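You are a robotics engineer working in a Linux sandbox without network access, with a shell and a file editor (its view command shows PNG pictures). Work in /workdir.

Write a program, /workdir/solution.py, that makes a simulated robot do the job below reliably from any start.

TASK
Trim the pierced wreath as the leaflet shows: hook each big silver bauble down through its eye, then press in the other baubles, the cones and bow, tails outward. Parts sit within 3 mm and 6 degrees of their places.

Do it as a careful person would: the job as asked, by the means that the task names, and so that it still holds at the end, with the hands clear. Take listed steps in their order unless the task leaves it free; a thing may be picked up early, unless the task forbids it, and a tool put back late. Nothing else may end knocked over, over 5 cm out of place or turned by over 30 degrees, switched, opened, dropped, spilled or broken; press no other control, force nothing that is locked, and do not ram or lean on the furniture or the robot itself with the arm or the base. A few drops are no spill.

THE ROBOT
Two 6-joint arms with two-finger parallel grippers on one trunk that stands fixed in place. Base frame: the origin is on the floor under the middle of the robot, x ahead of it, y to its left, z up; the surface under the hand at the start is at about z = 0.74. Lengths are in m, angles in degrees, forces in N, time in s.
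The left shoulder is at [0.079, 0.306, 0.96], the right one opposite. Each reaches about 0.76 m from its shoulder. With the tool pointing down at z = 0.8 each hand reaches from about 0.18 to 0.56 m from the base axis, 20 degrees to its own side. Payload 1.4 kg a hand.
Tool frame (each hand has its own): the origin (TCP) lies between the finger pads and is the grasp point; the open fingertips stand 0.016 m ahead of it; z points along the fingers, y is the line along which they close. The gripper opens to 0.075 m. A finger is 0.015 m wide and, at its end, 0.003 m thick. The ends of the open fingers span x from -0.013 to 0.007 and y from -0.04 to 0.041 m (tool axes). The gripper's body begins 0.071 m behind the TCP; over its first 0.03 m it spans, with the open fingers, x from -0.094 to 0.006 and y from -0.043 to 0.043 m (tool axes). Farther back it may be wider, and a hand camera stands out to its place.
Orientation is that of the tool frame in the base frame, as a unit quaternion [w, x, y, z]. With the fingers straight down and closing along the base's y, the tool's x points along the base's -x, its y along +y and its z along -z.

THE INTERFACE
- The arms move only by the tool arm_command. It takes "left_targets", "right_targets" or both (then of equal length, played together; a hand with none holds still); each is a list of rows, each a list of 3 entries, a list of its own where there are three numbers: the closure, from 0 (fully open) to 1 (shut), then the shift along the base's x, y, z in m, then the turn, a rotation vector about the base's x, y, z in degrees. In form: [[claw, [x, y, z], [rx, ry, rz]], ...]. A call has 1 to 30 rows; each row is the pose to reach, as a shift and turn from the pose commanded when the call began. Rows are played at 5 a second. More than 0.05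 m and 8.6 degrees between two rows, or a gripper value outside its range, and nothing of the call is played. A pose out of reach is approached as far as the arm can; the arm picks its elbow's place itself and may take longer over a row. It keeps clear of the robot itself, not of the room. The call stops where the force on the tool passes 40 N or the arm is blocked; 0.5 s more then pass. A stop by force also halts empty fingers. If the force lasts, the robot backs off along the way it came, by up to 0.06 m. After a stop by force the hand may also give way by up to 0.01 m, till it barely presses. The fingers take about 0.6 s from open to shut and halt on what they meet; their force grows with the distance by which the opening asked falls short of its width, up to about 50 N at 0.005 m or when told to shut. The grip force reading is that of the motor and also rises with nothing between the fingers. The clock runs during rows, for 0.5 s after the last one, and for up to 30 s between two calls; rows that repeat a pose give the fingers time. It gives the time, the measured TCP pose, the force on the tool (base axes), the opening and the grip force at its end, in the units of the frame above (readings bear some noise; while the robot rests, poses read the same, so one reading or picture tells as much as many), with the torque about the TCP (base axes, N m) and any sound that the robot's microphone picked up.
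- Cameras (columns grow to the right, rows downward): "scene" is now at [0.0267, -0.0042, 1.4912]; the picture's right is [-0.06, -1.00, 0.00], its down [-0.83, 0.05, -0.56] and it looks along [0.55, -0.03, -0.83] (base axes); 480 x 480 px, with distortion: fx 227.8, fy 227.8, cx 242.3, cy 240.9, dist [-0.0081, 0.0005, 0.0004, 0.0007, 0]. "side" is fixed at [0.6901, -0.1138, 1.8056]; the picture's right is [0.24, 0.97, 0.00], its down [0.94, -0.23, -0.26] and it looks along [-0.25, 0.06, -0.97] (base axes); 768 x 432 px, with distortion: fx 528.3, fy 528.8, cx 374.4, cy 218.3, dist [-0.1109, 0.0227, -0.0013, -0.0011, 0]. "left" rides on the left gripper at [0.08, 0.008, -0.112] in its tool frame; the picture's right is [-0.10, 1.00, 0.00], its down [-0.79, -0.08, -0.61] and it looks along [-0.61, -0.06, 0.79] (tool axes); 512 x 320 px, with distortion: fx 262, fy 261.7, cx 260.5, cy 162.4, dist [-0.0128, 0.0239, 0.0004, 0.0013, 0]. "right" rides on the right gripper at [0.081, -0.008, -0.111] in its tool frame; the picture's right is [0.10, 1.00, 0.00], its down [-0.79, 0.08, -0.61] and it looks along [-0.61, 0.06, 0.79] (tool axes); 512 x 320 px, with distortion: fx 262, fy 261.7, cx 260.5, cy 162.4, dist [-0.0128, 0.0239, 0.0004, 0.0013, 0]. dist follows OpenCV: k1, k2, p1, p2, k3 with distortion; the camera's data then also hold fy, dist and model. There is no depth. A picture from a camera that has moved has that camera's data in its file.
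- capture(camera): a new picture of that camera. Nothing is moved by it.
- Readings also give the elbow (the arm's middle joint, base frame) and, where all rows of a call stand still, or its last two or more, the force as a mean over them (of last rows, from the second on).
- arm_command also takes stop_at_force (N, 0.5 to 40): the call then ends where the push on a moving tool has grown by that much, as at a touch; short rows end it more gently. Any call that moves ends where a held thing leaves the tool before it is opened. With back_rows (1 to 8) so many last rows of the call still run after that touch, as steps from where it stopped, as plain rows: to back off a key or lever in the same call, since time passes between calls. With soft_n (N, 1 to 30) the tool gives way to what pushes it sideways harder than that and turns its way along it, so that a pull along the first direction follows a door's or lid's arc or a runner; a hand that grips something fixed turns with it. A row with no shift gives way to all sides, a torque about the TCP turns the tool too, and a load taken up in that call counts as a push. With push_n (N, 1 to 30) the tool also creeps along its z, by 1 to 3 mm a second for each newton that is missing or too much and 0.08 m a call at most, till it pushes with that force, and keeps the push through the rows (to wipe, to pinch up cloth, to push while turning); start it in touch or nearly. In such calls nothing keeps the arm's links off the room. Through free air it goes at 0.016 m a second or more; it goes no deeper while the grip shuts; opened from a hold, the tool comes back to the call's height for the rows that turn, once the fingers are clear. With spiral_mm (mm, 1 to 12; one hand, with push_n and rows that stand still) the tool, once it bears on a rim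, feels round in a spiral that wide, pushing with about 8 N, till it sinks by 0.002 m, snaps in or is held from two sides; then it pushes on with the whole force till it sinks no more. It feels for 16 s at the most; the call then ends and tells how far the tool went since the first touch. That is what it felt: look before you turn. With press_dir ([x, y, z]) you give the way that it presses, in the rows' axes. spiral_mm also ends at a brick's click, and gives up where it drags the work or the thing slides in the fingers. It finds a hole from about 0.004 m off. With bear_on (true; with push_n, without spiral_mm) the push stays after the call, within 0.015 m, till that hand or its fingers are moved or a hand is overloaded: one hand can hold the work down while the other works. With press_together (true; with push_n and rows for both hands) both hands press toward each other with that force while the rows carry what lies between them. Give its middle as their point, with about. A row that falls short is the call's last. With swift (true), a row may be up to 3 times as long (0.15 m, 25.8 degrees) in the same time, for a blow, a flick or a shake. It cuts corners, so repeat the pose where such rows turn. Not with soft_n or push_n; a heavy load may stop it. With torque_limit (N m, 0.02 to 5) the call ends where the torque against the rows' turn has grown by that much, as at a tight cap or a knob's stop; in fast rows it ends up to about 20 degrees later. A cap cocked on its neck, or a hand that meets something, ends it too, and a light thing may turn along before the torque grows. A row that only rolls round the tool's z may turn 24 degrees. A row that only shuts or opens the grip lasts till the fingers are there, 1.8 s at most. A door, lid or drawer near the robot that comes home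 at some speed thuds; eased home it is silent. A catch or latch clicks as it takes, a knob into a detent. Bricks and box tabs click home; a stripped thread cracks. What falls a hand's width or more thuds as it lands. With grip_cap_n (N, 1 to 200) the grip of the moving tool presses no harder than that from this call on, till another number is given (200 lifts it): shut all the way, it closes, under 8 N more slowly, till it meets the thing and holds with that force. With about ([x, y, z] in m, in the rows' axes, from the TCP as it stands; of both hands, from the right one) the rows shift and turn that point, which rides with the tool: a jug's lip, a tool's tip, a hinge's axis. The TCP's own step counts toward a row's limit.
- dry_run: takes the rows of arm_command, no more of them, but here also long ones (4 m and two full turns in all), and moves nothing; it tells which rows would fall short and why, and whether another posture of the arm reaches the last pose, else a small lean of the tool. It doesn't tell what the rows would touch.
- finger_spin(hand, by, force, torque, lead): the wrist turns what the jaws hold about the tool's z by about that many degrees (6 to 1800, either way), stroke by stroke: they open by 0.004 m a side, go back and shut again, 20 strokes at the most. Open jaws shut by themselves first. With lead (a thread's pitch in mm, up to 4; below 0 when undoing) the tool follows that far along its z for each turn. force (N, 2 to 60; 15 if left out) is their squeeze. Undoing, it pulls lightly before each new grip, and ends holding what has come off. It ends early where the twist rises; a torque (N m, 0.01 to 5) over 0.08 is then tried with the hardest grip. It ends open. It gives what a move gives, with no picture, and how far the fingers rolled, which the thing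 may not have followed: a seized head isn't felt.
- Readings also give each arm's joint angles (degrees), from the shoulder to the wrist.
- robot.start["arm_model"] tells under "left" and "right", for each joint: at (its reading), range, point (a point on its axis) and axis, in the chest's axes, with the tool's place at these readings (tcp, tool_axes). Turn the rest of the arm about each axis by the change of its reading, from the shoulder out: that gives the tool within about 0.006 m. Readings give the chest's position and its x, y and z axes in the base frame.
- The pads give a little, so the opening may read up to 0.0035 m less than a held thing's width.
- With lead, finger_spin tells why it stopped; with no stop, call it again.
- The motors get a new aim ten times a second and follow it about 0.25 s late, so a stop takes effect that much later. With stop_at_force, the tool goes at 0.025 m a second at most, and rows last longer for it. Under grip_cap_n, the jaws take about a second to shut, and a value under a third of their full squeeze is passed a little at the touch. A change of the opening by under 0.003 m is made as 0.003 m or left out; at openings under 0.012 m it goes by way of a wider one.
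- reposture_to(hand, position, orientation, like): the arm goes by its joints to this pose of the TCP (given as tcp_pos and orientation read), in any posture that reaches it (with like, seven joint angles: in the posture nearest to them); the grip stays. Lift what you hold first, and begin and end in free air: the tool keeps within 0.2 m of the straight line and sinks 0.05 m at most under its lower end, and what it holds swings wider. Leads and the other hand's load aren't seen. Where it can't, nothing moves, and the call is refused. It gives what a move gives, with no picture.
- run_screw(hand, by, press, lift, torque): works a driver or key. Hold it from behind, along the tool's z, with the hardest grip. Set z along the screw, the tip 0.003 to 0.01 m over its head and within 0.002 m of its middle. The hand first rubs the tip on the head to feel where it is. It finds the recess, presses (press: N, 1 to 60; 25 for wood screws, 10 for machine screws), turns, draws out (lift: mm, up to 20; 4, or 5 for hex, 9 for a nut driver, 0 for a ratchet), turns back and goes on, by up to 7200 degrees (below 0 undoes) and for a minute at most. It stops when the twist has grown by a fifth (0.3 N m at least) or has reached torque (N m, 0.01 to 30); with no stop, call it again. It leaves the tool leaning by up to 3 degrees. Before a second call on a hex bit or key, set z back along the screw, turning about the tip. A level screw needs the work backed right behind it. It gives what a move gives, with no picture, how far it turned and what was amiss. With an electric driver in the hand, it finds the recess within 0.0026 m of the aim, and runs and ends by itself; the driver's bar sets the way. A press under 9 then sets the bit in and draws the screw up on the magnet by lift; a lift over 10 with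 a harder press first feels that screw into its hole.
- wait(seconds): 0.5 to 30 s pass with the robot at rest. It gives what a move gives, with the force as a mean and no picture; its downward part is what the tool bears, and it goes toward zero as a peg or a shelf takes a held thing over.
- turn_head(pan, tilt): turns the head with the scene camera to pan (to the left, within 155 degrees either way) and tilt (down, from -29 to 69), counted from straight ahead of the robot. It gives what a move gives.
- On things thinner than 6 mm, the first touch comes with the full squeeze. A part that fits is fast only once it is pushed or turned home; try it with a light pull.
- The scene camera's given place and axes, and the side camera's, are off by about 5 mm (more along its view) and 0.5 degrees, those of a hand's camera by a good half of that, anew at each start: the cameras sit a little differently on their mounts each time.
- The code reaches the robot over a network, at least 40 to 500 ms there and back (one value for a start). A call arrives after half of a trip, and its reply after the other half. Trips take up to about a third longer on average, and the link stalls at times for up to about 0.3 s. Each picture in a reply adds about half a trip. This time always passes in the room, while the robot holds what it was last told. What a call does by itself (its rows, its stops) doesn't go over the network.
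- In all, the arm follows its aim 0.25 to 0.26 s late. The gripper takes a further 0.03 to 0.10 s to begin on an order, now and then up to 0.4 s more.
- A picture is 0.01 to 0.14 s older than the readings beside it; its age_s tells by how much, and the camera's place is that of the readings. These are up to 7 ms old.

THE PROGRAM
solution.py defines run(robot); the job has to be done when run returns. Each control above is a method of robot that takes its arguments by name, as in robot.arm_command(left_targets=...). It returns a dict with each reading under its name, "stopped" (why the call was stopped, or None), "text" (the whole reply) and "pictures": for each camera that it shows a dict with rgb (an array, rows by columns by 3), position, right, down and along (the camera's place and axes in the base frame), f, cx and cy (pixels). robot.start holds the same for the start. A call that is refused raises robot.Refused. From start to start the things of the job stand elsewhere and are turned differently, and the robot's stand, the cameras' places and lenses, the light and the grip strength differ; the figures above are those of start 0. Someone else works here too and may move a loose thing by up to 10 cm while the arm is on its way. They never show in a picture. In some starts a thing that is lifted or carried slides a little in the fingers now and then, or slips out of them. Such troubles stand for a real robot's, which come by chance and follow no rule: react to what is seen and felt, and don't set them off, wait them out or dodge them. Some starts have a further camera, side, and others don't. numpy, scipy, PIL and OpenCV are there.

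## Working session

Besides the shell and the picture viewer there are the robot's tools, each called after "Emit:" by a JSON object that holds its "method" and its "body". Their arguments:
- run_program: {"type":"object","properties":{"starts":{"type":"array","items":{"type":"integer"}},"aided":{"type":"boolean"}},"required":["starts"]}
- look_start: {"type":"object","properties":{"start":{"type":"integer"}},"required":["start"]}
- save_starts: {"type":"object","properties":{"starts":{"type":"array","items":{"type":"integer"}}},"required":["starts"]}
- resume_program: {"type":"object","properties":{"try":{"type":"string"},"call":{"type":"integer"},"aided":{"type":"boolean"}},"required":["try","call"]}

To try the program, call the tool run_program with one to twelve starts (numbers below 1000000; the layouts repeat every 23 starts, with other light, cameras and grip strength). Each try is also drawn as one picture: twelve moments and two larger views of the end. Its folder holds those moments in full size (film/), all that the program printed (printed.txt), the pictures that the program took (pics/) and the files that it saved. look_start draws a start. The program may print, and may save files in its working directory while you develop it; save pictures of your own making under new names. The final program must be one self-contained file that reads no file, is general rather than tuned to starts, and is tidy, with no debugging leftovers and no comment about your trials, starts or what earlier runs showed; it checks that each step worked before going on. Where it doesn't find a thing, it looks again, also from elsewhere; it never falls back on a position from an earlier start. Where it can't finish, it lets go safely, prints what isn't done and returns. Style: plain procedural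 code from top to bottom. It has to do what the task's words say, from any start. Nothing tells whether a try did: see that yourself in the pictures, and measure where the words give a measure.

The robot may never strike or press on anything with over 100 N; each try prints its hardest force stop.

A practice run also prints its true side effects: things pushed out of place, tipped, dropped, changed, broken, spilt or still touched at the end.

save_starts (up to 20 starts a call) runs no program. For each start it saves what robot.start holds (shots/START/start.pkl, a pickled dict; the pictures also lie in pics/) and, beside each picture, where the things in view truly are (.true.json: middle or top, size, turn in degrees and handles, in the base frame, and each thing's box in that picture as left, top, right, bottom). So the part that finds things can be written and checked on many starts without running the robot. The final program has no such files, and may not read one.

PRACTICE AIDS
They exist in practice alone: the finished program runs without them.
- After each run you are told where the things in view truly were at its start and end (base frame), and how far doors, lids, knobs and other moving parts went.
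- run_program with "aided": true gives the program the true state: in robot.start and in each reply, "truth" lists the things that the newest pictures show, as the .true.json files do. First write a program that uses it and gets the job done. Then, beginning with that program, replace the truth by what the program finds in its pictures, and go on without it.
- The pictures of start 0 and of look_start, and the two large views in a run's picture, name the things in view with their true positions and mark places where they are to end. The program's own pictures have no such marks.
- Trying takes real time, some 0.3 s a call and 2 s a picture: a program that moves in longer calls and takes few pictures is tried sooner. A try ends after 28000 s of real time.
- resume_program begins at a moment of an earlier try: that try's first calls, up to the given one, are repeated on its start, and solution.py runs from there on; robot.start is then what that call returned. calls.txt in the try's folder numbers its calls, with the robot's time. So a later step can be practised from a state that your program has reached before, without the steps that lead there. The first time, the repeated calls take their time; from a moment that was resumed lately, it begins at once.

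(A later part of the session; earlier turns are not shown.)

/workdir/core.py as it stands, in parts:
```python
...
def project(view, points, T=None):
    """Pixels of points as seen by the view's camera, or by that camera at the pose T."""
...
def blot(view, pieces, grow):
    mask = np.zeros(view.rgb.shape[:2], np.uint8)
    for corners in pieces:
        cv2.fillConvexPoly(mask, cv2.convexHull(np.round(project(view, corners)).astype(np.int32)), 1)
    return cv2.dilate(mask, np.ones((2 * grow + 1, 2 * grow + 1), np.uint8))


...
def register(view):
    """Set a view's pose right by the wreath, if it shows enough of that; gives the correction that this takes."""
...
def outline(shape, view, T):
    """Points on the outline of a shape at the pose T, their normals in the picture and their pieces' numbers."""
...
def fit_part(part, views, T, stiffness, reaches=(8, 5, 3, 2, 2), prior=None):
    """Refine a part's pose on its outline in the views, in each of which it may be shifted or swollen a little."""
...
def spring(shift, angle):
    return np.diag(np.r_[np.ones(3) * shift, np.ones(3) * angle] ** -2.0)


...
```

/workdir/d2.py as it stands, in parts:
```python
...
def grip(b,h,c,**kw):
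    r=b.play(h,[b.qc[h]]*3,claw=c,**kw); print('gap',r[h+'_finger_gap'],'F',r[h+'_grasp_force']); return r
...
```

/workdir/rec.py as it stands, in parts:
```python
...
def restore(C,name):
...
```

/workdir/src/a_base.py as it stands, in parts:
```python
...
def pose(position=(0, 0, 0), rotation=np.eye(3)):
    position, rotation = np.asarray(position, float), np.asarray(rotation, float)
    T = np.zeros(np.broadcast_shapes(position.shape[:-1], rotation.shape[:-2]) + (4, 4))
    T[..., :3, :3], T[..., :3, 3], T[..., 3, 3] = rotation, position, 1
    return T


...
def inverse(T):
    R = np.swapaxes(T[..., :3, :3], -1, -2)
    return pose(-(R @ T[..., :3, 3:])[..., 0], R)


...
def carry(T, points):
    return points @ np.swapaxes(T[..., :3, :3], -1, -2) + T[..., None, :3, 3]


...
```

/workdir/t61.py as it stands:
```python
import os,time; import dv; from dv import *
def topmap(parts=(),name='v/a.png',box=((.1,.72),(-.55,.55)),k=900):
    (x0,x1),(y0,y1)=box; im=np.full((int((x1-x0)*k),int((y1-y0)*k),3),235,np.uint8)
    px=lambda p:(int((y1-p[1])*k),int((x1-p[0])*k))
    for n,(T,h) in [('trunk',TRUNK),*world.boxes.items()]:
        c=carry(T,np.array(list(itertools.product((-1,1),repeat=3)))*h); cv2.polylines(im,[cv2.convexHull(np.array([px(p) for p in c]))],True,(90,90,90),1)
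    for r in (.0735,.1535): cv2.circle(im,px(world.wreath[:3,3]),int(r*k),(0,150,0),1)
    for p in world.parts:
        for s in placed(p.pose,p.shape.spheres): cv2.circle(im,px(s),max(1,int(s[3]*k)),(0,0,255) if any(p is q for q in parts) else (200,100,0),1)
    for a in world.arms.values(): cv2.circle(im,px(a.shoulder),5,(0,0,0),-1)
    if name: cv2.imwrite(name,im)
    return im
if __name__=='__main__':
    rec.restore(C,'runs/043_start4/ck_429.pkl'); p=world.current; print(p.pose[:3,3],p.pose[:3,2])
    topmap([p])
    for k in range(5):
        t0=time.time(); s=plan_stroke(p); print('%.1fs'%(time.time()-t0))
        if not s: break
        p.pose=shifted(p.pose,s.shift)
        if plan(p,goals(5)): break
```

```bash
cd /workdir && cat > t69.py <<'EOF'
import cv2,glob,numpy as np,re,sys
cases=[('23',448),('23',470),('23',484),('24',621),('25',335),('28',483),('28',499)]
ims=[]
for s,n in cases:
    fs=[f for f in glob.glob(f'runs/046_start{s}/m_*_pass_hook.png') if int(re.search(r'm_(\d+)',f).group(1))<n]
    f=max(fs); im=cv2.imread(f); cv2.putText(im,s+' '+f[-18:-14],(3,14),0,.5,(0,255,255),1); ims.append(im[:,:520])
ims+=[ims[0]*0]*(-len(ims)%3); cv2.imwrite('v/a.png',np.vstack([np.hstack(ims[i:i+3]) for i in range(0,len(ims),3)]))
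EOF
python3 t69.py; for s in 23 24 25 28; do grep -E "to pass|closed on 7" runs/046_start$s/log.txt | cut -c1-200 | sed 's/tool .*gap/gap/'; done
```

```text
  to pass [-0.91 -0.16 -0.94 -0.33  1.88 -1.  ] [39.  0.  0.] [39.  0.  0.] proof 0 ('TRUE', [0.314, 0.227, 0.744], 78.0, 90)
   closed on 7.9 t=840 n=332 gap 7.1 []
  to pass [-1.27  0.12 -1.02  0.37 -0.4  -0.61] [19.  0.  0.] [40.  0.  0.] proof 0 ('TRUE', [0.509, -0.118, 0.77], -96.0, 0)
   closed on 7.9 t=1122 n=449 gap 0.0 []
  to pass [-0.54  0.02  1.45  1.25 -9.39 -0.8 ] [38.  0.  0.] [38.  0.  0.] proof 0 ('TRUE', [0.509, -0.118, 0.77], -96.0, 0)
   closed on 7.9 t=1173 n=471 gap 0.0 []
  to pass [-0.55  0.09 -0.49  0.89  0.7  -1.26] [35.  0.  0.] [39.  0.  0.] proof 0 ('TRUE', [0.509, -0.118, 0.77], -96.0, 0)
   closed on 7.9 t=1201 n=485 gap 0.0 []
  to pass [-0.2   0.03 -2.38  1.18 10.1   0.35] [34.  0.  0.] [37.  0.  0.] proof 0 ('TRUE', [0.509, -0.118, 0.77], -96.0, 0)
  to pass [-0.06  0.32  0.58  0.19  0.61  0.09] [31.  0.  0.] [54.  0.  0.] proof 0 ('TRUE', [0.302, 0.304, 0.744], 29.0, 90)
   closed on 7.9 t=995 n=461 gap 7.0 []
  to pass [ 0.1   0.35 -0.67  0.11 -0.37 -0.54] [39.  0.  1.] [39.  0.  1.] proof 1 ('TRUE', [0.459, -0.032, 0.767], 122.0, 52)
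   closed on 7.9 t=1320 n=622 gap 0.0 []
  to pass [-0.07 -0.52  0.13 -0.36 -0.39  0.53] [36.  0.  1.] [41.  0.  1.] proof 0 ('TRUE', [0.459, -0.032, 0.767], 122.0, 52)
   closed on 7.9 t=1346 n=637 gap 7.0 []
  to pass [ 0.64  0.2   0.49 -3.8  -5.25 -5.45] [46. 15.] [82. 26.] proof 16 ('TRUE', [0.392, -0.299, 0.759], 92.0, 68)
  to pass [ 1.99 -0.01  0.37 -1.23  0.63  1.05] [43.  1.  2.] [43.  1.  2.] proof 2 ('TRUE', [0.421, -0.055, 0.841], -162.0, 40)
   closed on 7.9 t=725 n=336 gap 0.0 []
  to pass [ 2.63  0.1  -4.33 -1.03 14.12  0.89] [49.  3.  3.] [55.  4.  3.] proof 6 ('TRUE', [0.422, -0.033, 0.829], -168.0, 51)
   closed on 7.9 t=749 n=350 gap 7.2 []
  to pass [-1.03 -0.44 -0.35 -0.04  0.41  0.31] [31.  0.  0.] [36.  0.  0.] proof 0 ('TRUE', [0.215, 0.219, 0.744], 114.0, 90)
   closed on 7.9 t=921 n=437 gap 7.2 ['snap']
  to pass [ 1.81 -0.59 -0.88 -0.43  6.35 -0.44] [43.  0.  1.] [55.  1.  1.] proof -1 ('TRUE', [0.407, 0.052, 0.769], -97.0, 0)
   closed on 7.9 t=1153 n=545 gap 6.8 []
  to pass [ 2.87 -0.22 -1.41  5.09  2.74 -1.12] [67.  0.] [111.   0.] proof 0 ('TRUE', [0.478, -0.156, 0.78], 146.0, 0)
  to pass [ 1.06 -0.44 -0.27 -0.06  2.42 -1.18] [47.  0.  1.] [51.  0.  1.] proof 1 ('TRUE', [0.327, 0.167, 0.823], 26.0, 48)
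   closed on 7.9 t=735 n=386 gap 7.0 []
  to pass [-0.19 -0.03 -0.6   0.63  0.04  0.23] [41.  0.  0.] [41.  0.  0.] proof 0 ('TRUE', [0.472, -0.087, 0.849], -142.0, 55)
   closed on 7.9 t=916 n=484 gap 0.0 []
  to pass [ 0.07  0.09 -0.49  0.44 -0.25 -0.08] [38.  0.  0.] [38.  0.  0.] proof 0 ('TRUE', [0.477, -0.093, 0.826], -119.0, 54)
   closed on 7.9 t=942 n=500 gap 0.0 []
  to pass [ 0.42 -0.04 -0.2   0.33  0.15  0.37] [41.  0.  0.] [41.  0.  0.] proof 0 ('TRUE', [0.482, -0.082, 0.853], -146.0, 67)
   closed on 7.9 t=971 n=514 gap 6.7 []
  to pass [-0.16  0.11 -2.28  0.72  7.23 -2.29] [43.  0.  0.] [50.  0.  0.] proof 0 ('TRUE', [0.457, -0.168, 0.769], -96.0, 0)
   closed on 7.9 t=1162 n=618 gap 7.0 []
  to pass [ 0.32  0.26 -0.62 -0.03  0.45 -1.62] [61. 20.] [71. 22.] proof 31 ('TRUE', [0.392, -0.317, 0.782], -90.0, 0)
  to pass [ 3.78 -0.24  0.65 -0.79  0.15 -1.12] [83.  0.] [108.   0.] proof 0 ('TRUE', [0.479, -0.077, 0.859], -66.0, 49)
  to pass [ 0.86 -0.33  0.98 -2.06 -2.99  1.77] [81.  0.] [124.   0.] proof 0 ('TRUE', [0.526, -0.158, 0.78], -29.0, 0)
```

View /workdir/v/a.png

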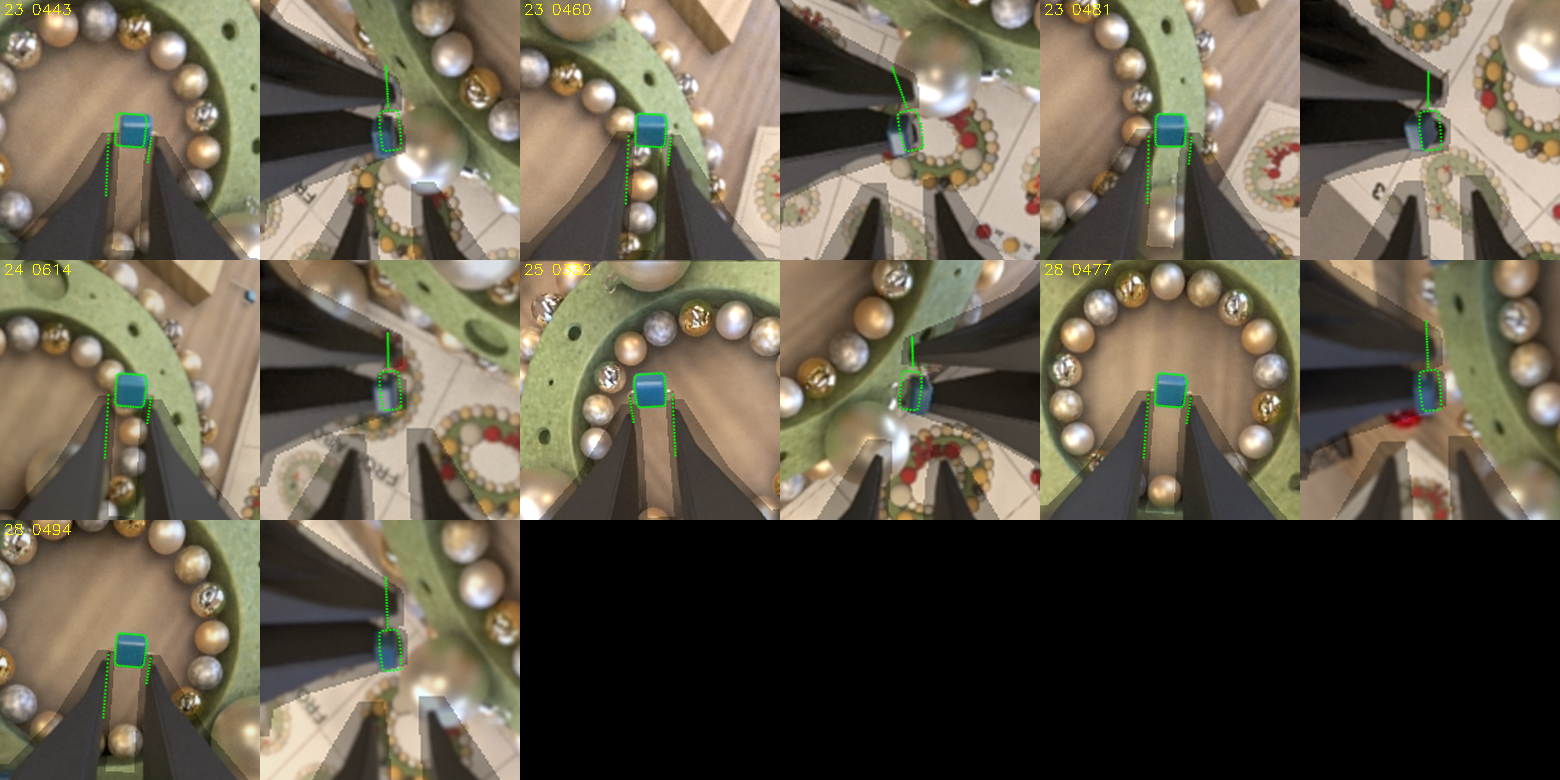

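```bash
cd /workdir && sed -n '/^def outline/,/^def search_part/p' src/e_fit.py; sed -n '/^def register/,/^def find_wreath_again/p' src/b_wreath.py | head -60; sed -n '/^def blot/,/^def make_view/p' src/b_wreath.py
```

```text
def outline(shape, view, T):
    """Points on the outline of a shape at the pose T, their normals in the picture and their pieces' numbers."""
    hulls, rows = [], []
    for piece in shape.solids:
        pixels = project(view, carry(T, piece))
        ring = cv2.convexHull(pixels.astype(np.float32), returnPoints=False)[:, 0]
        ring = np.r_[ring, ring[0]]
        sides = np.diff(pixels[ring], axis=0)
        normals, run = unit(sides)[:, ::-1] * [1, -1], np.r_[0, np.cumsum(norm(sides))]
        at = np.arange(1, run[-1], max(2, run[-1] / 80))
        side = np.searchsorted(run, at) - 1
        share = ((at - run[side]) / norm(sides)[side])[:, None]
        rows.append((piece[ring[side]] * (1 - share) + piece[ring[side + 1]] * share, normals[side]))
        hulls.append((normals, (normals * pixels[ring[:-1]]).sum(1)))
    for wire in shape.wires:
        rows.append((wire, unit(np.gradient(project(view, carry(T, wire)), axis=0))[:, ::-1] * [1, -1]))
    points, normals = (np.concatenate(column) for column in zip(*rows))
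    pieces = np.repeat(np.arange(len(rows)), [len(row[0]) for row in rows])
    pixels, outer = project(view, carry(T, points)), np.ones(len(points), bool)
    for k, (sides, limits) in enumerate(hulls):
        outer &= (pieces == k) | ((pixels @ sides.T - limits).max(1) > 1.2)
    return points[outer], normals[outer], pieces[outer]


def edge_merits(shape, view, pixels, normals, pieces, reach):
    """How much like the part's edge or wire the picture looks, as each outline point slides along its normal."""
    slide, inside, outside, middle = edge_profiles(view.rgb, pixels, normals, reach + 1.5)
    light = middle.mean((1, 2))[:, None]
    strength = norm(inside - outside)[:, 3:-3] / light / 1.7
    merit = np.minimum(strength, 0.12 + 0.2 * strength) / 0.15
    for name in set(shape.materials) - {"silver", "wire"}:
        own = np.array(shape.materials)[pieces] == name
        if own.any():
            _, within, beyond, _ = edge_profiles(cue(view, name), pixels[own], normals[own], reach + 1.5)
            merit[own] *= np.clip(2 * (within[:, 2:-4] - beyond[:, 4:-2]), 0.05, 1)
    wire = pieces >= len(shape.solids)
    before, after, on = inside[wire, :-6], outside[wire, 6:], middle[wire, 3:-3]
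    strength[wire] = (norm(2 * on - before - after) - 0.8 * norm(before - after)) / light[wire] / 3.4
    merit[wire] = np.clip(strength[wire], 0, 0.1 + 0.2 * strength[wire]) / 0.1
    return slide[3:-3], strength, merit


def find_edges(part, view, T, reach):
    """Match the visible outline of a part at the pose T to edges and thin lines in the picture."""
    points, normals, pieces = outline(part.shape, view, T)
    if len(points):
        shown = seen(view, carry(T, points)) & unhidden(view.pose[:3, 3], carry(T, points), part_spheres(part))
        points, normals, pieces = points[shown], normals[shown], pieces[shown]
    if len(points) < 8:
        return None
    pixels = project(view, carry(T, points))
    slide, strength, merit = edge_merits(part.shape, view, pixels, normals, pieces, reach)
    offset, _, merit = strongest(slide, strength, merit * np.exp(-0.5 * (slide / reach) ** 2))
    return Record(view=view, points=points, at=carry(T, points), normals=normals, pieces=pieces, trust=np.minimum(merit, 1),
                  found=pixels + normals * offset[:, None])


def plain_behind(eyes, points):
    """Whether each point shows against something else than the small balls along the wreath's rims."""
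    sight = points - eyes[:, None]
    ground = points + sight * (WREATH_TOP - 0.003 - points[:, 2:]) / sight[..., 2:]
    aside = np.abs(norm(ground[..., :2] - world.wreath[:2, 3]) - HOLE_CIRCLE)
    return (aside < 0.023) | (aside > 0.06)


def evidence(shape, edges):
    """For each point matched in a view, the log odds that the part made what is seen there, not clutter behind it."""
    slide, strength, merit = edge_merits(shape, edges.view, edges.found, edges.normals, edges.pieces, 12)
    peaks = (strength >= np.roll(strength, 1, 1)) & (strength >= np.roll(strength, -1, 1)) & (np.abs(slide) > 2)
    rivals = (peaks & (merit > np.maximum(0.6 * edges.trust, 0.2)[:, None])).sum(1)
    plain = plain_behind(edges.view.pose[None, :3, 3], edges.at)[0] | (np.array(shape.materials) != "wire")[edges.pieces]
    chance = np.clip(0.04 + 0.09 * rivals + 0.5 * ~plain, 0, 0.72)
    crowd = (norm(edges.found[:, None] - edges.found) < 1.5).sum(1)
    return np.where(edges.met, np.log(0.75 / chance), np.log(0.25 / (1 - chance))) / crowd * shape.importance[edges.pieces]


def merit_of(shape, fit, first_piece=0):
    """The evidence for a fit. Its best view counts half, since any one picture can be matched by chance."""
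    odds = [evidence(shape, edges)[edges.pieces >= first_piece].sum() for edges in fit.matches]
    return sum(odds) - 0.5 * max([0, *odds])


def proof_of(shape, fit):
    """The evidence for the stem, legs or eye alone, which tell how the part is turned."""
    return merit_of(shape, fit, 1)


def edge_misses(edges, T):
    return ((project(edges.view, carry(T, edges.points)) - edges.found) * edges.normals).sum(-1)


def fit_part(part, views, T, stiffness, reaches=(8, 5, 3, 2, 2), prior=None):
    """Refine a part's pose on its outline in the views, in each of which it may be shifted or swollen a little."""
    prior, count = T if prior is None else prior, len(part.shape.materials)
    for reach in reaches:
        matches = [edges for view in views if (edges := find_edges(part, view, T, reach))]
        slips = np.zeros((len(matches), 3))
        for _ in range(3):
            normal, gradient, couplings = stiffness.copy(), stiffness @ difference(T, prior), []
            for edges, slip in zip(matches, slips):
                misses = edge_misses(edges, nudged(T, SMALL_STEPS))
                J = np.c_[(misses[1:] - misses[0]).T / 1e-5, edges.normals, edges.pieces < len(part.shape.solids)]
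                edges.miss = misses[0] + J[:, 6:] @ slip
                weighted = J.T * edges.trust / (1 + (2.5 * edges.miss / reach) ** 2)
                H, g = weighted @ J, weighted @ misses[0]
                own = np.linalg.inv(H[6:, 6:] + np.diag((VIEW_NOISE * [edges.view.slack, edges.view.slack, 1]) ** -2))
                normal += H[:6, :6] - H[:6, 6:] @ own @ H[6:, :6]
                gradient += g[:6] - H[:6, 6:] @ own @ g[6:]
                couplings.append((own, H[6:, :6], g[6:]))
            step = -np.linalg.solve(normal, gradient)
            T, slips = nudged(T, step), [-own @ (g + H @ step) for own, H, g in couplings]
    met, expected = np.zeros((2, count))
    for edges in matches:
        edges.met = (edges.trust > 0.2) & (np.abs(edges.miss) < 1.2)
        met += np.bincount(edges.pieces, edges.met, count)
        expected += np.bincount(edges.pieces, minlength=count)
    return Record(pose=T, covariance=np.linalg.inv(normal), met=met, expected=expected, matches=matches, slips=slips)


def probe_merit(shape, views, T):
    """How well the colours agree with the shape at each of the poses T."""
    merit = np.zeros(len(T))
    for view in views:
        centres = project(view, T[:, None, :3, 3])
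        radius = shape.core * view.focal[0] / norm(T[0, :3, 3] - view.pose[:3, 3])
        for name, points, weight in shape.probes:
            pixels = project(view, carry(T, points))
            likeness = cv2.GaussianBlur(cv2.dilate(cue(view, name), np.ones((1 + 2 * (name == "wire"),) * 2)), (0, 0), 1)
            usual = np.maximum(0.3 * view.free, cv2.blur(likeness, (17, 17)) * (name == "wire"))
            counted = norm(pixels - centres) > radius if norm(points).min() > shape.core else 1
            if shape.kind == "silver":
                counted = counted * plain_behind(view.pose[None, :3, 3], carry(T, points).reshape(-1, 3)).reshape(len(T), -1)
            merit += weight * (sample(likeness - usual, pixels) * counted).mean(1)
    heights = carry(T, shape.spheres[:, :3])[..., 2] - shape.spheres[:, 3]
    return merit / len(views) - np.maximum(TABLE - 0.002 - heights.min(1), 0) / 0.02 - heights[:, -1] / 0.3


def likely_poses(shape, views, centre, spread):
    """A few distinct poses near a centre that agree best with the colours in the views."""
    T = pose(centre + random.normal(size=(12000, 3)) * spread / 2, Rotation.random(12000, random).as_matrix())
    merit = probe_merit(shape, views, T)
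    for keep, angle in ((150, 14), (80, 10), (40, 7), (20, 5), (12, 3), (6, 0)):
        marks, chosen = carry(T, shape.marks), []
        for i in np.argsort(-merit)[:600]:
            if len(chosen) < keep and (norm(marks[chosen] - marks[i]).max(-1, initial=0) > 0.006).all():
                chosen.append(i)
        T = T[chosen]
        if not angle:
            return T
        steps = random.normal(size=(len(T), 2400 // keep, 6)) * np.repeat([spread * angle / 14, angle * DEG], 3)
        trials = nudged(T[:, None], steps * (np.arange(steps.shape[1]) > 0)[:, None])
        merits = probe_merit(shape, views, trials.reshape(-1, 4, 4)).reshape(len(T), -1)
        T, merit = trials[np.arange(len(T)), merits.argmax(1)], merits.max(1)


def votes(shape, views, centres):
    """How well a blob of the shape's colour and size shows at each centre, over the views that can see it."""
    around = polar(1, np.arange(8) * np.pi / 4)[:, :2]
    total, count = np.zeros((2, len(centres)))
    for view in views:
        pixels, distance = project(view, centres), norm(centres - view.pose[:3, 3])
        shown = seen(view, centres)
        if shown.any():
            shown[shown] = unhidden(view.pose[:3, 3], centres[shown] + UP * shape.core / 2)
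        offsets = around * (shape.core * view.focal[0] / distance)[:, None, None]
        likeness = cv2.GaussianBlur(cue(view, shape.materials[0]), (0, 0), 1.5)
        inner, middle, outer = (sample(likeness, pixels[:, None] + k * offsets).mean(1) for k in (0.3, 0.65, 1.5))
        weight = shown * np.minimum(0.3 / distance, 1.5) ** 2
        total, count = total + weight * ((inner + middle) / 2 - 0.7 * outer), count + weight
    return total / (count + 0.3)


def grid(low, high, cell):
    return np.stack(np.meshgrid(*map(np.arange, low, high, [cell] * 3), indexing="ij"), -1).reshape(-1, 3)


def spring(shift, angle):
    return np.diag(np.r_[np.ones(3) * shift, np.ones(3) * angle] ** -2.0)


def edge_field(view):
    """The direction of the edges in a picture, as the cosine and sine of twice their normal's angle."""
    if "edges" not in view.cues:
        image = cv2.GaussianBlur(np.log(view.rgb), (0, 0), 0.8)
        dx, dy = (cv2.Sobel(image, -1, *order, scale=0.125) for order in ((1, 0), (0, 1)))
        xx, yy, xy = (cv2.GaussianBlur(product.mean(2), (0, 0), 0.7) for product in (dx * dx, dy * dy, dx * dy))
        view.cues["edges"] = np.dstack([xx - yy, 2 * xy]) * (view.free / (xx + yy + 0.012 ** 2))[..., None]
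    return view.cues["edges"]


def rim_votes(shape, views, centres):
    """How well the rim of a ball shows around each of a set of centres."""
    total = np.zeros(len(centres))
    for view in views:
        pixels = project(view, ball_rims(view.pose[:3, 3], centres, shape.radius))
        x, y = unit(np.roll(pixels, 1, 1) - np.roll(pixels, -1, 1)).transpose(2, 0, 1)
        total += (sample(edge_field(view), pixels) * np.dstack([y * y - x * x, -2 * x * y])).sum(-1).mean(1)
    return total / len(views)


def search_part(part, views, centre, hints=()):
def register(view):
    """Set a view's pose right by the wreath, if it shows enough of that; gives the correction that this takes."""
    fit = fit_wreath(view, inverse(world.wreath) @ view.pose, (5, 3, 2, 2), (0.4 * MM, 0.06 * DEG))
    correction = world.wreath @ fit.camera @ inverse(view.pose)
    print("  register", view.arm.name, fit.shares, fit.counts, difference(inverse(correction) @ world.wreath, world.wreath) * np.repeat([1e3, 1 / DEG], 3))  #D
    if ((fit.shares < [0.4, 0.22]) & (fit.counts > 50)).any() and not world.wreath_sure:
        raise WreathLost("the wreath is not where it was")
    view.registered = (fit.shares > [0.55, 0.38]).all()
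    view.slack = 1 if view.registered else 3
    view.pose = world.wreath @ fit.camera if view.registered else view.pose
    return correction if view.registered else np.eye(4)


# ---------------------------------------------------------------- calibration

WREATH_SPREAD = np.array([0.05, 0.05, 0.0003, 0.0005, 0.0005, 0.2])
READING_NOISE = np.repeat([0.35 * MM, 0.06 * DEG], 3)


def predicted_cameras(arm, q, lean, unknowns, wreath):
    """Camera poses in the wreath's frame for sets of unknowns: the arm's errors and a nudge of the wreath."""
    errors = unknowns[..., None, :-6]
    return inverse(nudged(wreath, unknowns[..., None, -6:])) @ true_tool(arm, q, lean, errors) @ mount(arm, errors)


def solve_errors(views, wreath):
    """Fit both arms' errors and the wreath's pose to views of the wreath; gives each arm's covariance."""
    arms, size = list(world.arms.values()), len(ERROR_MEAN)
    mean, spread = np.r_[ERROR_MEAN, ERROR_MEAN, np.zeros(6)], np.r_[ERROR_SPREAD, ERROR_SPREAD, WREATH_SPREAD]
    x = np.r_[arms[0].errors, arms[1].errors, difference(world.wreath, wreath)]
    columns = {arm.name: np.r_[k * size:(k + 1) * size, 2 * size:2 * size + 6] for k, arm in enumerate(arms)}
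    for rounds in range(6):
        normal, gradient = np.diag(spread ** -2), (x - mean) / spread ** 2
        for arm in arms:
            own, c = [view for view in views if view.arm is arm], columns[arm.name]
            if not own:
                continue
            q, lean, cameras, weights = (np.array([getattr(view, key) for view in own])
                                         for key in ("q", "lean", "camera", "weight"))
            trials = x[c] + np.vstack([np.zeros(len(c)), np.eye(len(c)) * 1e-6])
            misses = difference(predicted_cameras(arm, q, lean, trials, wreath), cameras)
            J = np.moveaxis(misses[1:] - misses[0], 0, -1) / 1e-6
            if rounds > 1:
                weights = weights / (1 + np.einsum("ni,nij,nj->n", misses[0], weights, misses[0]) / 15)[:, None, None]
            normal[np.ix_(c, c)] += np.einsum("nia,nib->ab", J, weights @ J)
            gradient[c] += np.einsum("nia,nij,nj->a", J, weights, misses[0])
        x = x - np.linalg.solve(normal, gradient)
    for arm in arms:
        arm.errors = x[columns[arm.name][:size]]
    world.wreath = nudged(wreath, x[-6:])
    return {name: np.linalg.inv(normal)[np.ix_(c, c)] for name, c in columns.items()}


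def sensitivity(arm, q):
    """The camera poses expected at the joint angles q, and how they change with the unknowns."""
    unknowns = np.r_[arm.errors, np.zeros(6)]
    trials = unknowns + np.vstack([np.zeros(len(unknowns)), np.eye(len(unknowns)) * 1e-6])
    cameras = predicted_cameras(arm, q, 0.0, trials, world.wreath)
    return cameras[0], np.moveaxis(difference(cameras[1:], cameras[0]), 0, -1) / 1e-6

def blot(view, pieces, grow):
    mask = np.zeros(view.rgb.shape[:2], np.uint8)
    for corners in pieces:
        cv2.fillConvexPoly(mask, cv2.convexHull(np.round(project(view, corners)).astype(np.int32)), 1)
    return cv2.dilate(mask, np.ones((2 * grow + 1, 2 * grow + 1), np.uint8))


def make_view(picture, arm=None):
```

```bash
cd /workdir && cat > t70.py <<'EOF'
from t61 import *
import glob,re
C.print=lambda *a:None; ims=[]
for f in sorted(glob.glob('runs/046*/d_*_pass_hook.pkl')):
    part,T,tool,truth=rec.restore(C,f); g,t=part.views; world.wreath_sure=True
    n=int(re.search(r'd_(\d+)',f).group(1)); log=open(f.rsplit('/',1)[0]+'/log.txt').read()
    res=[(int(a),b) for a,b in re.findall(r'closed on 7.9 t=\d+ n=(\d+).*gap (\S+)',log) if 0<int(a)-n<16]
    body=carry(T,part.shape.solids[0]); t.free=np.maximum(t.free,blot(t,[body],16)); t.slack=.3
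    fit=fit_part(part,[t],T,spring(3*MM,.3*DEG),(12,8,6,4,3,2)); d=(fit.pose[:3,3]-T[:3,3])@t.tool[:3,:3]*1e3
    u=project(t,T[None,:3,3])[0]; M=np.array([[3,0,80-3*u[0]],[0,3,80-3*u[1]]]); c=cv2.warpAffine((255*np.clip((t.rgb-12)/255,0,1)**.6).astype(np.uint8),M,(160,160),flags=cv2.INTER_CUBIC)
    p,_,k=outline(part.shape,t,fit.pose)
    for x in project(t,carry(fit.pose,p[k==0]))@M[:,:2].T+M[:,2]: cv2.circle(c,tuple(np.round(x*16).astype(int)),6,(0,255,0),-1,cv2.LINE_AA,4)
    ims.append(c[...,::-1])
    P0=[g.pose.copy(),t.pose.copy()]; cg=register(g); ct=register(t); s=''
    if g.registered and t.registered:
        true=carry(inverse(ct)@cg,T[None,:3,3])[0]; s='by wreath %s'%np.round((true-T[:3,3])@t.tool[:3,:3]*1e3,1)
    say(f[10:-14],res[:1],t.arm.name[0],'tilt %.0f'%(np.arccos(-t.tool[2,2])/DEG),'by bead',np.round(d,1),fit.met[0],fit.expected[0],s,g.registered,t.registered)
ims+=[ims[0]*0]*(-len(ims)%9); cv2.imwrite('v/a.png',np.vstack([np.hstack(ims[i:i+9]) for i in range(0,len(ims),9)]))
EOF
python3 t70.py
```

```text
tart23/d_0328 [(332, '7.1')] r tilt 70 by bead [ 0.4 -1.7 -0.2] 19.0 30.0 by wreath [ 0.5 -1.  -0.5] True True
tart23/d_0443 [(449, '0.0')] l tilt 60 by bead [-2.1 -2.8 -1.5] 21.0 30.0 by wreath [ 0.9 -0.2  0.1] True True
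tart23/d_0460 [(471, '0.0')] l tilt 58 by bead [2.9 2.8 1. ] 0.0 31.0 by wreath [ 0.1  1.2 -0.7] True True
tart23/d_0481 [(485, '0.0')] l tilt 75 by bead [ 0.4 -0.4  0.3] 9.0 30.0  True False
tart23/d_0497 [] l tilt 66 by bead [-0.4 -4.  -0.5] 9.0 31.0 by wreath [-0.   0.4 -0.7] True True
tart24/d_0455 [(461, '7.0')] r tilt 59 by bead [2.2 4.  0.7] 2.0 28.0  False True
tart24/d_0614 [(622, '0.0')] l tilt 52 by bead [2.8 2.1 1.6] 3.0 29.0  False True
tart24/d_0632 [(637, '7.0')] l tilt 62 by bead [-4.2  1.6 -1.7] 9.0 29.0  False False
tart25/d_0332 [(336, '0.0')] r tilt 47 by bead [-1.6  4.  -0.7] 19.0 29.0 by wreath [-0.8  0.1  0.2] True True
tart25/d_0346 [(350, '7.2')] r tilt 56 by bead [-1.  -0.3 -0.1] 19.0 30.0 by wreath [-1.7  0.7  1.2] True True
tart25/d_0432 [(437, '7.2')] l tilt 68 by bead [ 1.7 -0.1  1. ] 24.0 31.0 by wreath [ 1.1 -0.6  0.7] True True
tart25/d_0540 [(545, '6.8')] l tilt 51 by bead [-0.8  0.  -0.8] 30.0 31.0 by wreath [-1.1  0.3  0.9] True True
tart26/d_0564 [(569, '7.1')] l tilt 62 by bead [-0.4  0.5 -0.1] 25.0 28.0  True False
tart26/d_0605 [(611, '7.1')] l tilt 81 by bead [-0.4 -0.   0.1] 30.0 30.0  True False
tart26/d_0800 [(804, '7.0')] l tilt 55 by bead [-0.8 -0.5 -0.2] 28.0 29.0  False False
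tart26/d_1222 [(1227, '7.0')] r tilt 62 by bead [-0.4  0.3  0.1] 20.0 29.0 by wreath [ 0.5  0.9 -0.1] True True
tart27/d_0316 [(320, '7.0')] r tilt 59 by bead [1.1 1.1 0.8] 21.0 29.0 by wreath [ 0.  -0.8  0.1] True True
tart27/d_0574 [(579, '7.0')] l tilt 54 by bead [-0.7 -2.3  0.2] 25.0 29.0 by wreath [ 0.4 -0.7 -0.1] True True
tart28/d_0375 [(386, '7.0')] r tilt 49 by bead [-1.1 -1.1 -0.8] 26.0 29.0  False False
tart28/d_0477 [(484, '0.0')] l tilt 57 by bead [-1.1 -2.5 -0.7] 27.0 30.0 by wreath [-0.3 -0.2 -0.4] True True
tart28/d_0494 [(500, '0.0')] l tilt 63 by bead [ 0.6 -1.8  0.5] 23.0 30.0 by wreath [1.  0.4 0. ] True True
tart28/d_0511 [(514, '6.7')] l tilt 71 by bead [-0.8 -0.9 -0.1] 26.0 30.0 by wreath [-0.3  0.6 -0.3] True True
tart28/d_0613 [(618, '7.0')] l tilt 64 by bead [-0.  -1.1 -0.6] 27.0 30.0 by wreath [-0.7 -0.2  0.4] True True
tart29/d_0521 [(527, '6.9')] r tilt 80 by bead [0.9 3.  0.9] 20.0 29.0  True False
tart29/d_0619 [(624, '7.3')] l tilt 67 by bead [-0.4  0.3  0.1] 24.0 30.0 by wreath [ 0.4 -0.3  1. ] True True
tart29/d_1009 [(1015, '6.9')] l tilt 50 by bead [0.4 0.3 0.6] 23.0 27.0 by wreath [ 0.2 -1.3 -0.5] True True
tart30/d_0295 [(300, '7.0')] r tilt 55 by bead [ 0.7 -1.   0.4] 25.0 29.0 by wreath [-1.  -0.4 -0.3] True True
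tart30/d_0399 [(403, '7.1')] r tilt 58 by bead [-0.1 -0.7 -0.4] 28.0 30.0 by wreath [-1.  -0.  -0.1] True True
tart31/d_0471 [] r tilt 57 by bead [ 0.5 -0.7 -0. ] 26.0 30.0 by wreath [-0.  -1.3 -0.4] True True
tart31/d_0635 [(640, '7.3')] r tilt 71 by bead [0.8 2.6 0.2] 19.0 29.0 by wreath [ 1.  -1.5  0.9] True True
tart31/d_0879 [(884, '7.3')] l tilt 55 by bead [-0.3 -1.4  0.1] 19.0 29.0 by wreath [-0.1  0.7 -0.6] True True
tart31/d_1062 [(1068, '6.9')] l tilt 58 by bead [ 0.5 -0.4  0.5] 25.0 29.0 by wreath [-0.5  0.3  0.1] True True
tart32/d_0339 [(343, '6.8')] r tilt 70 by bead [-0.3 -0.7  0.5] 23.0 29.0 by wreath [-0.1 -0.1  0.1] True True
tart32/d_0513 [(518, '7.0')] l tilt 70 by bead [-0.5 -0.1 -0.2] 25.0 30.0 by wreath [-1.7  0.9  0. ] True True
tart32/d_0642 [(646, '7.0')] l tilt 58 by bead [1.3 1.2 0.2] 20.0 30.0 by wreath [1.  0.3 0.2] True True
tart33/d_0660 [(665, '6.9')] r tilt 64 by bead [-1.7 -0.  -0.1] 22.0 28.0 by wreath [-0.4 -0.   0.5] True True
tart33/d_1108 [(1114, '6.9')] r tilt 34 by bead [ 0.5 -1.1 -0. ] 28.0 30.0 by wreath [ 0.3 -0.9  0.7] True True
tart34/d_0331 [(336, '6.8')] r tilt 67 by bead [-0.2 -0.  -0.2] 21.0 30.0 by wreath [-0.  -0.8  0.4] True True
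tart34/d_0428 [] l tilt 68 by bead [ 1.4 -1.6  0.7] 17.0 30.0  True False
tart34/d_0646 [(651, '7.1')] l tilt 59 by bead [-0.5 -0.3 -0.3] 21.0 30.0 by wreath [-0.1  0.3  0. ] True True
```

```bash
cd /workdir && cat > t71.py <<'EOF'
from t61 import *
import glob,re
C.print=lambda *a:None; ims=[]
for f in sorted(glob.glob('runs/046*/d_*_pass_hook.pkl')):
    part,T,tool,truth=rec.restore(C,f); g,t=part.views
    n=int(re.search(r'd_(\d+)',f).group(1)); log=open(f.rsplit('/',1)[0]+'/log.txt').read()
    res=[r for r in re.findall(r'at grip.* tool \[(.*?)\] F.*\n.*closed on 7.9 t=\d+ n=(\d+) tool \[(.*?)\].*gap (\S+)',log) if 0<int(r[1])-n<16]
    if not res: continue
    a,b=(np.array(res[0][k].split(),float)*1e-3 for k in (0,2)); R=t.tool[:3,:3]
    say(f[10:-14],res[0][3],'bead in taker',np.round((T[:3,3]-a)@R*1e3,1),'moved',np.round((b-a)@R*1e3,1),'taker z in hook',np.round(R[:,2]@T[:3,:3],2),'x',np.round(R[:,0]@T[:3,:3],2),'hook in giver',np.round((inverse(tool)@T)[:3,3]*1e3,1),np.round((inverse(tool)@T)[:3,2],2))
EOF
python3 t71.py
```

```text
tart23/d_0328 7.1 bead in taker [ 1.4  0.6 13.4] moved [ 0.1 -0.6  0.2] taker z in hook [ 0.1  -0.03 -0.99] x [-0.99 -0.   -0.1 ] hook in giver [15.3 -0.2 10.4] [ 0.99 -0.02 -0.16]
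tart23/d_0443 0.0 bead in taker [ 1.8  0.2 15.3] moved [ 0.9  3.4 -0.1] taker z in hook [ 0.19  0.01 -0.98] x [-0.98  0.01 -0.19] hook in giver [13.9  0.1 10.8] [ 1.   -0.01 -0.06]
tart25/d_0432 7.2 bead in taker [ 2.4  1.1 14.9] moved [ 0.6  1.6 -0.1] taker z in hook [ 0.23 -0.   -0.97] x [-0.97  0.   -0.23] hook in giver [10.8 -0.4 16.3] [0.97 0.01 0.23]
tart25/d_0540 6.8 bead in taker [ 2.  -2.3 14.6] moved [-0.4 -0.6 -0.1] taker z in hook [-0.6  -0.09 -0.8 ] x [ 0.8  -0.06 -0.59] hook in giver [18.1 -0.6 10.8] [ 0.98 -0.01 -0.18]
tart26/d_0800 7.0 bead in taker [ 1.6  0.7 13.7] moved [-0.2  1.2  0.1] taker z in hook [-0.71 -0.06 -0.7 ] x [ 0.7  -0.05 -0.71] hook in giver [14.6 -0.   9.4] [ 0.99 -0.   -0.16]
tart27/d_0574 7.0 bead in taker [ 2.   0.7 15.2] moved [ 0.6 -1.1 -0.1] taker z in hook [ 0.16  0.01 -0.99] x [-0.99  0.   -0.16] hook in giver [17.1  0.1 10.7] [ 0.99 -0.   -0.14]
tart28/d_0375 7.0 bead in taker [ 1.3  2.5 14.4] moved [ 0.1 -0.8  0.2] taker z in hook [-0.05 -0.05 -1.  ] x [-1.    0.    0.05] hook in giver [15.8 -0.4 11.2] [ 0.99 -0.02 -0.14]
tart28/d_0477 0.0 bead in taker [ 2.7 -0.  15.4] moved [ 0.8 -1.   0.7] taker z in hook [ 0.26 -0.01 -0.97] x [-0.97  0.02 -0.26] hook in giver [13.5 -0.  11.7] [1.   0.   0.01]
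tart28/d_0494 0.0 bead in taker [ 1.5 -0.4 14.8] moved [-0.3 -1.2 -0. ] taker z in hook [ 0.31  0.01 -0.95] x [-0.95  0.01 -0.31] hook in giver [13.6  0.1 11.2] [1.   0.   0.01]
tart30/d_0295 7.0 bead in taker [-0.4  3.  14.8] moved [ 0.5 -0.6  0.6] taker z in hook [-0.04 -0.12 -0.99] x [-1.    0.01  0.04] hook in giver [14.5 -0.1  8.2] [ 0.98  0.   -0.22]
tart31/d_1062 6.9 bead in taker [ 0.3 -2.2 14.4] moved [-0.2  0.1 -0.1] taker z in hook [-0.68 -0.08 -0.73] x [ 0.73 -0.09 -0.67] hook in giver [15.8 -0.2  8.2] [ 0.94 -0.   -0.33]
tart32/d_0339 6.8 bead in taker [ 0.7  1.  14.6] moved [ 0.3 -0.1  0.2] taker z in hook [-0.03 -0.02 -1.  ] x [-1.    0.    0.03] hook in giver [11.2 -0.3 14.3] [ 0.99 -0.01  0.13]
tart33/d_0660 6.9 bead in taker [ 0.7  0.5 15.2] moved [-0.2  0.2  0.1] taker z in hook [-0.06 -0.01 -1.  ] x [-1.   -0.01  0.06] hook in giver [15.7 -0.5 11.6] [ 1.   -0.   -0.02]
tart33/d_1108 6.9 bead in taker [ 1.3  0.9 14.5] moved [0.  0.5 0.2] taker z in hook [ 0.4   0.01 -0.92] x [-0.92  0.02 -0.4 ] hook in giver [15.8 -0.5 10.1] [ 0.98 -0.01 -0.19]
tart34/d_0331 6.8 bead in taker [ 1.5 -1.1 15. ] moved [-0.1 -0.4 -0. ] taker z in hook [ 0.23  0.01 -0.97] x [-0.97 -0.01 -0.23] hook in giver [15.1 -0.2 14.3] [ 1.   -0.    0.08]
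tart34/d_0646 7.1 bead in taker [ 1.5 -0.2 14.7] moved [-0.3 -0.3 -0. ] taker z in hook [ 0.12  0.01 -0.99] x [-0.99  0.01 -0.12] hook in giver [14.5  0.6 11.7] [ 1.    0.01 -0.01]
```

View /workdir/v/a.png

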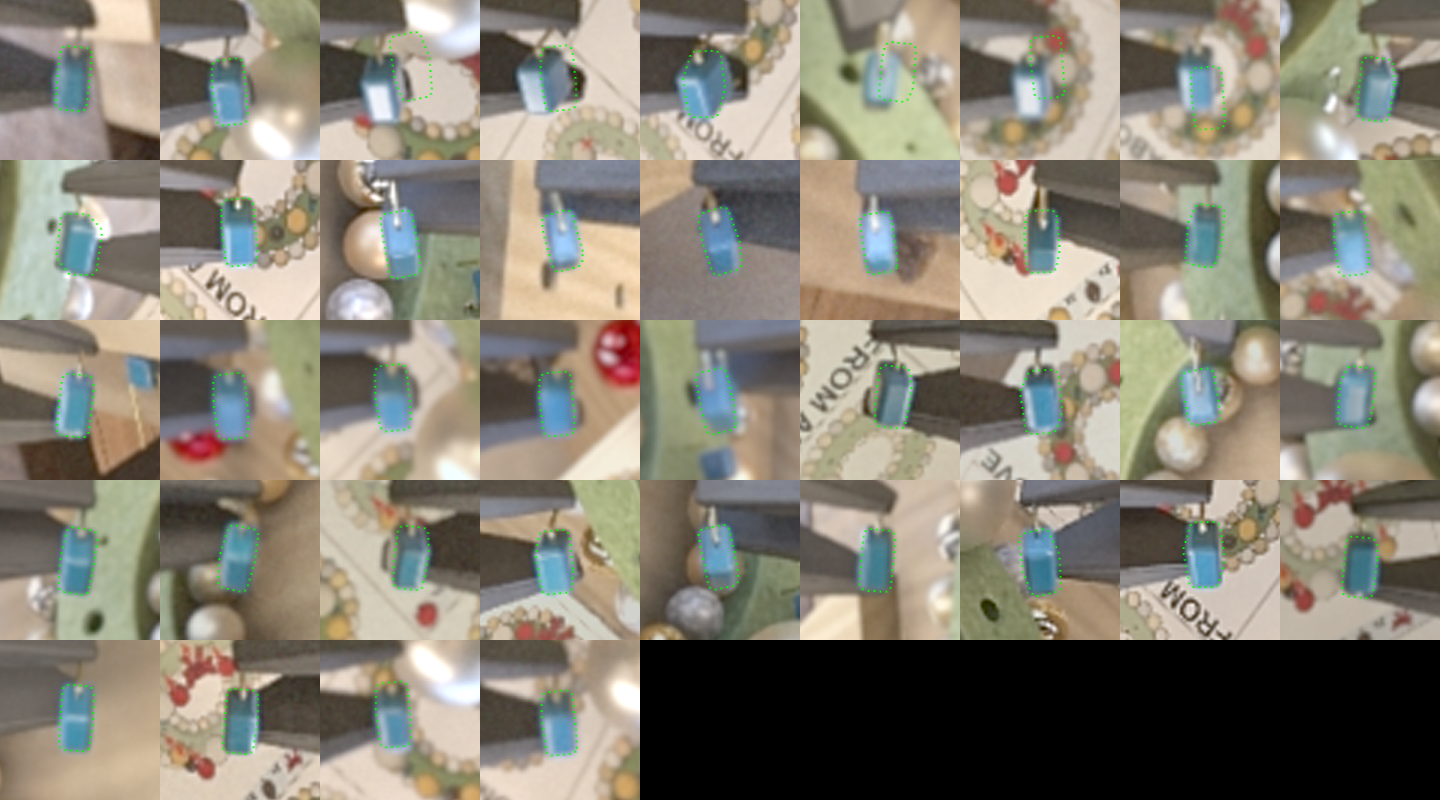

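```bash
cd /workdir && python3 lg.py 046_start26 375 390 | head -20; echo; python3 lg.py 046_start31 520 535 | head; echo; python3 lg.py 046_start33 262 640 f | grep -v -E "examine|off |before" | cut -c1-170 | head -60
```

```text
S 3 n 375 t 744
 examine hook [668.9 213.1 733.8] z [0.87 -0.49 0] [29 24 7] [38 31 7] proof 21 T652,234,744/62/90
 off [34 237.1 -50.7 43.9 78.6 0] False False
 plan cost 0 edges 54418 legs
 no plan at start 0 at goal 2585
 plan cost 0 edges 55243 legs
 no plan at start 0 at goal 2620
there is no way to bring the hook part to its place
S 3 n 383 t 760
 examine hook [672.4 226.5 744.2] z [0.91 -0.41 0.01] [64 24 14] [82 32 18] proof 36 T652,234,744/62/90
 off [36.8 250.8 -40.5 37.1 82 0] False False
 plan cost 0 edges 60113 legs
 no plan at start 0 at goal 3052
 plan cost 0 edges 61031 legs
 no plan at start 0 at goal 2269
 strokes left 748 719 245
 strokes right 0 0 0
 stroke left merit 6.8 tilt 43 [-34.5 -6.1 0]
 before the grip [-4.4 0.6 -0.4 -0.6 -0.9 -1.3] [34 11 4] [38 14 9]
 at grip [-0.9 0.1 0.2 -0.1 0.6 -0.3] n=403 gap 0

S 3 n 526 t 1098
 examine hook [533.7 -12.2 729.5] z [-0.58 -0.48 0.66] [38 5 7] [58 5 18] proof -3 T532,-4,744/136/90
 examine hook [541.4 -29.4 728] z [-0.78 -0.62 0.09] [27 29 5] [33 33 5] proof 20 T532,-5,744/132/90
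 off [37.9 53.4 -56.5 55.9 -70.5 0] False False
 plan cost 0 edges 70373 legs
 no plan at start 0 at goal 31364
 plan cost 0 edges 69924 legs
 no plan at start 0 at goal 31342
there is no way to bring the hook part to its place
S 3 n 533 t 1114

S 3 n 262 t 567
 plan cost 0 edges 111196 legs
 no plan at start 0 at goal 36471
 plan cost 0 edges 102227 legs
 no plan at start 0 at goal 36264
 strokes left 4390 919 17
 strokes right 1986 483 39
 stroke right merit 5.5 tilt 24 [75.2 -27.4 0]
 at grip [0.1 -0.7 1.2 0.1 -0.1 -0.2] n=282 F [-0.9 -1.4 1.2] gap 0
   ~hook 248,147,744/88/90>286,134,744/92/90 n285
 raked n=285 F [-8.1 -6.8 3.5] gap 0
   ~hook 286,134,744/92/90>286,132,744/94/90 n286
S 3 n 288 t 634
the hook part is not where it was
S 3 n 296 t 657
 plan cost 6.3 edges 127532 legs [(L,19,1,1.4),(put,0,1,1.0),(L,19,11,1.1),(R,8,pass,1.6),(put,0,2,1.1)]
 slid [13.1 -2.8 -11.1]
 slid [11.2 -3.5 -9.2]
 at grip [4.5 -3.9 -7.5 -3.2 -6.2 -0.6] n=361 F [-0.2 0.1 -0.5] gap 28.6
 closed on 19.4 n=362 F [-1 1.5 0.4] gap 0.8
the hook part was not gripped as planned
S 3 n 367 t 789
 plan cost 5.9 edges 121417 legs [(L,19,1,1.2),(put,0,1,1.0),(L,19,5,1.0),(R,8,pass,1.6),(put,0,0,1.1)]
 slid [5.5 -2.5 -7.3]
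 slid [2.5 -0.8 -4.9]
 at grip [3.2 -1.3 -6.9 -4 -6.7 0.2] n=428 F [2.1 -0.6 0.1] gap 27.9
 closed on 19.4 n=429 F [0.2 0.5 -0.8] gap 0
the hook part was not gripped as planned
S 3 n 434 t 906
 plan cost 6.7 edges 117943 legs [(L,19,0,1.3),(put,0,0,1.0),(L,19,4,1.0),(R,8,pass,2.3),(put,0,3,1.0)]
 slid [5.4 -2.1 -5.5]
 slid [2.1 -1.2 -5.1]
 at grip [2.4 -0.8 -7 -3.3 -6.9 -0.3] n=499 F [-0.1 0 1.6] gap 28
 closed on 19.4 n=500 F [-0.9 1.4 -0.3] gap 0
the hook part was not gripped as planned
S 3 n 505 t 1034
 plan cost 6.7 edges 114158 legs [(L,19,0,1.5),(put,0,0,1.0),(L,19,21,1.4),(R,8,pass,1.6),(put,0,4,1.2)]
 strokes left 5000 1322 220
 strokes right 3772 1523 196
 stroke right merit 7.2 tilt 7 [-6.8 -18.8 0]
   ~hook 286,132,744/94/90>275,84,744/-61/90 n529
 slid [4 0.9 0.3]
 at grip [-1.6 0.3 1.3 0.3 0.2 0.1] n=538 F [-1.4 -1.3 -0.4] gap 0
 raked n=541 F [5.2 8.7 -2] gap 0
S 3 n 544 t 1118
 plan cost 5.1 edges 40749 legs [(L,19,14,2.4),(R,8,pass,1.5),(put,0,2,1.2)]
 at grip [0.7 -0.8 0.6 -0.2 -0.3 0.2] n=558 F [-1.1 0.8 -0.3] gap 28
   ~hook 275,84,744/-61/90>285,74,744/-78/90 n564
the left arm stopped: stopped in row 2 (left hand): the force on the tool passed its limit at 40 N (the readings are from after the stop); the commanded pose is now the m
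S 3 n 567 t 1167
 plan cost 0 edges 97541 legs
 no plan at start 0 at goal 36800
 plan cost 0 edges 88606 legs
 no plan at start 0 at goal 36451
 strokes left 5000 1292 125
 strokes right 4591 1024 96
 stroke right merit 6.7 tilt 14 [22.5 26.8 0]
 at grip [0.2 0.5 1.3 0.5 -0.4 -0.3] n=586 F [-0.1 -0.4 0.1] gap 0
   ~hook 285,74,744/-78/90>301,100,744/-134/90 n589
 raked n=589 F [-5.6 -6.1 1.6] gap 0
```

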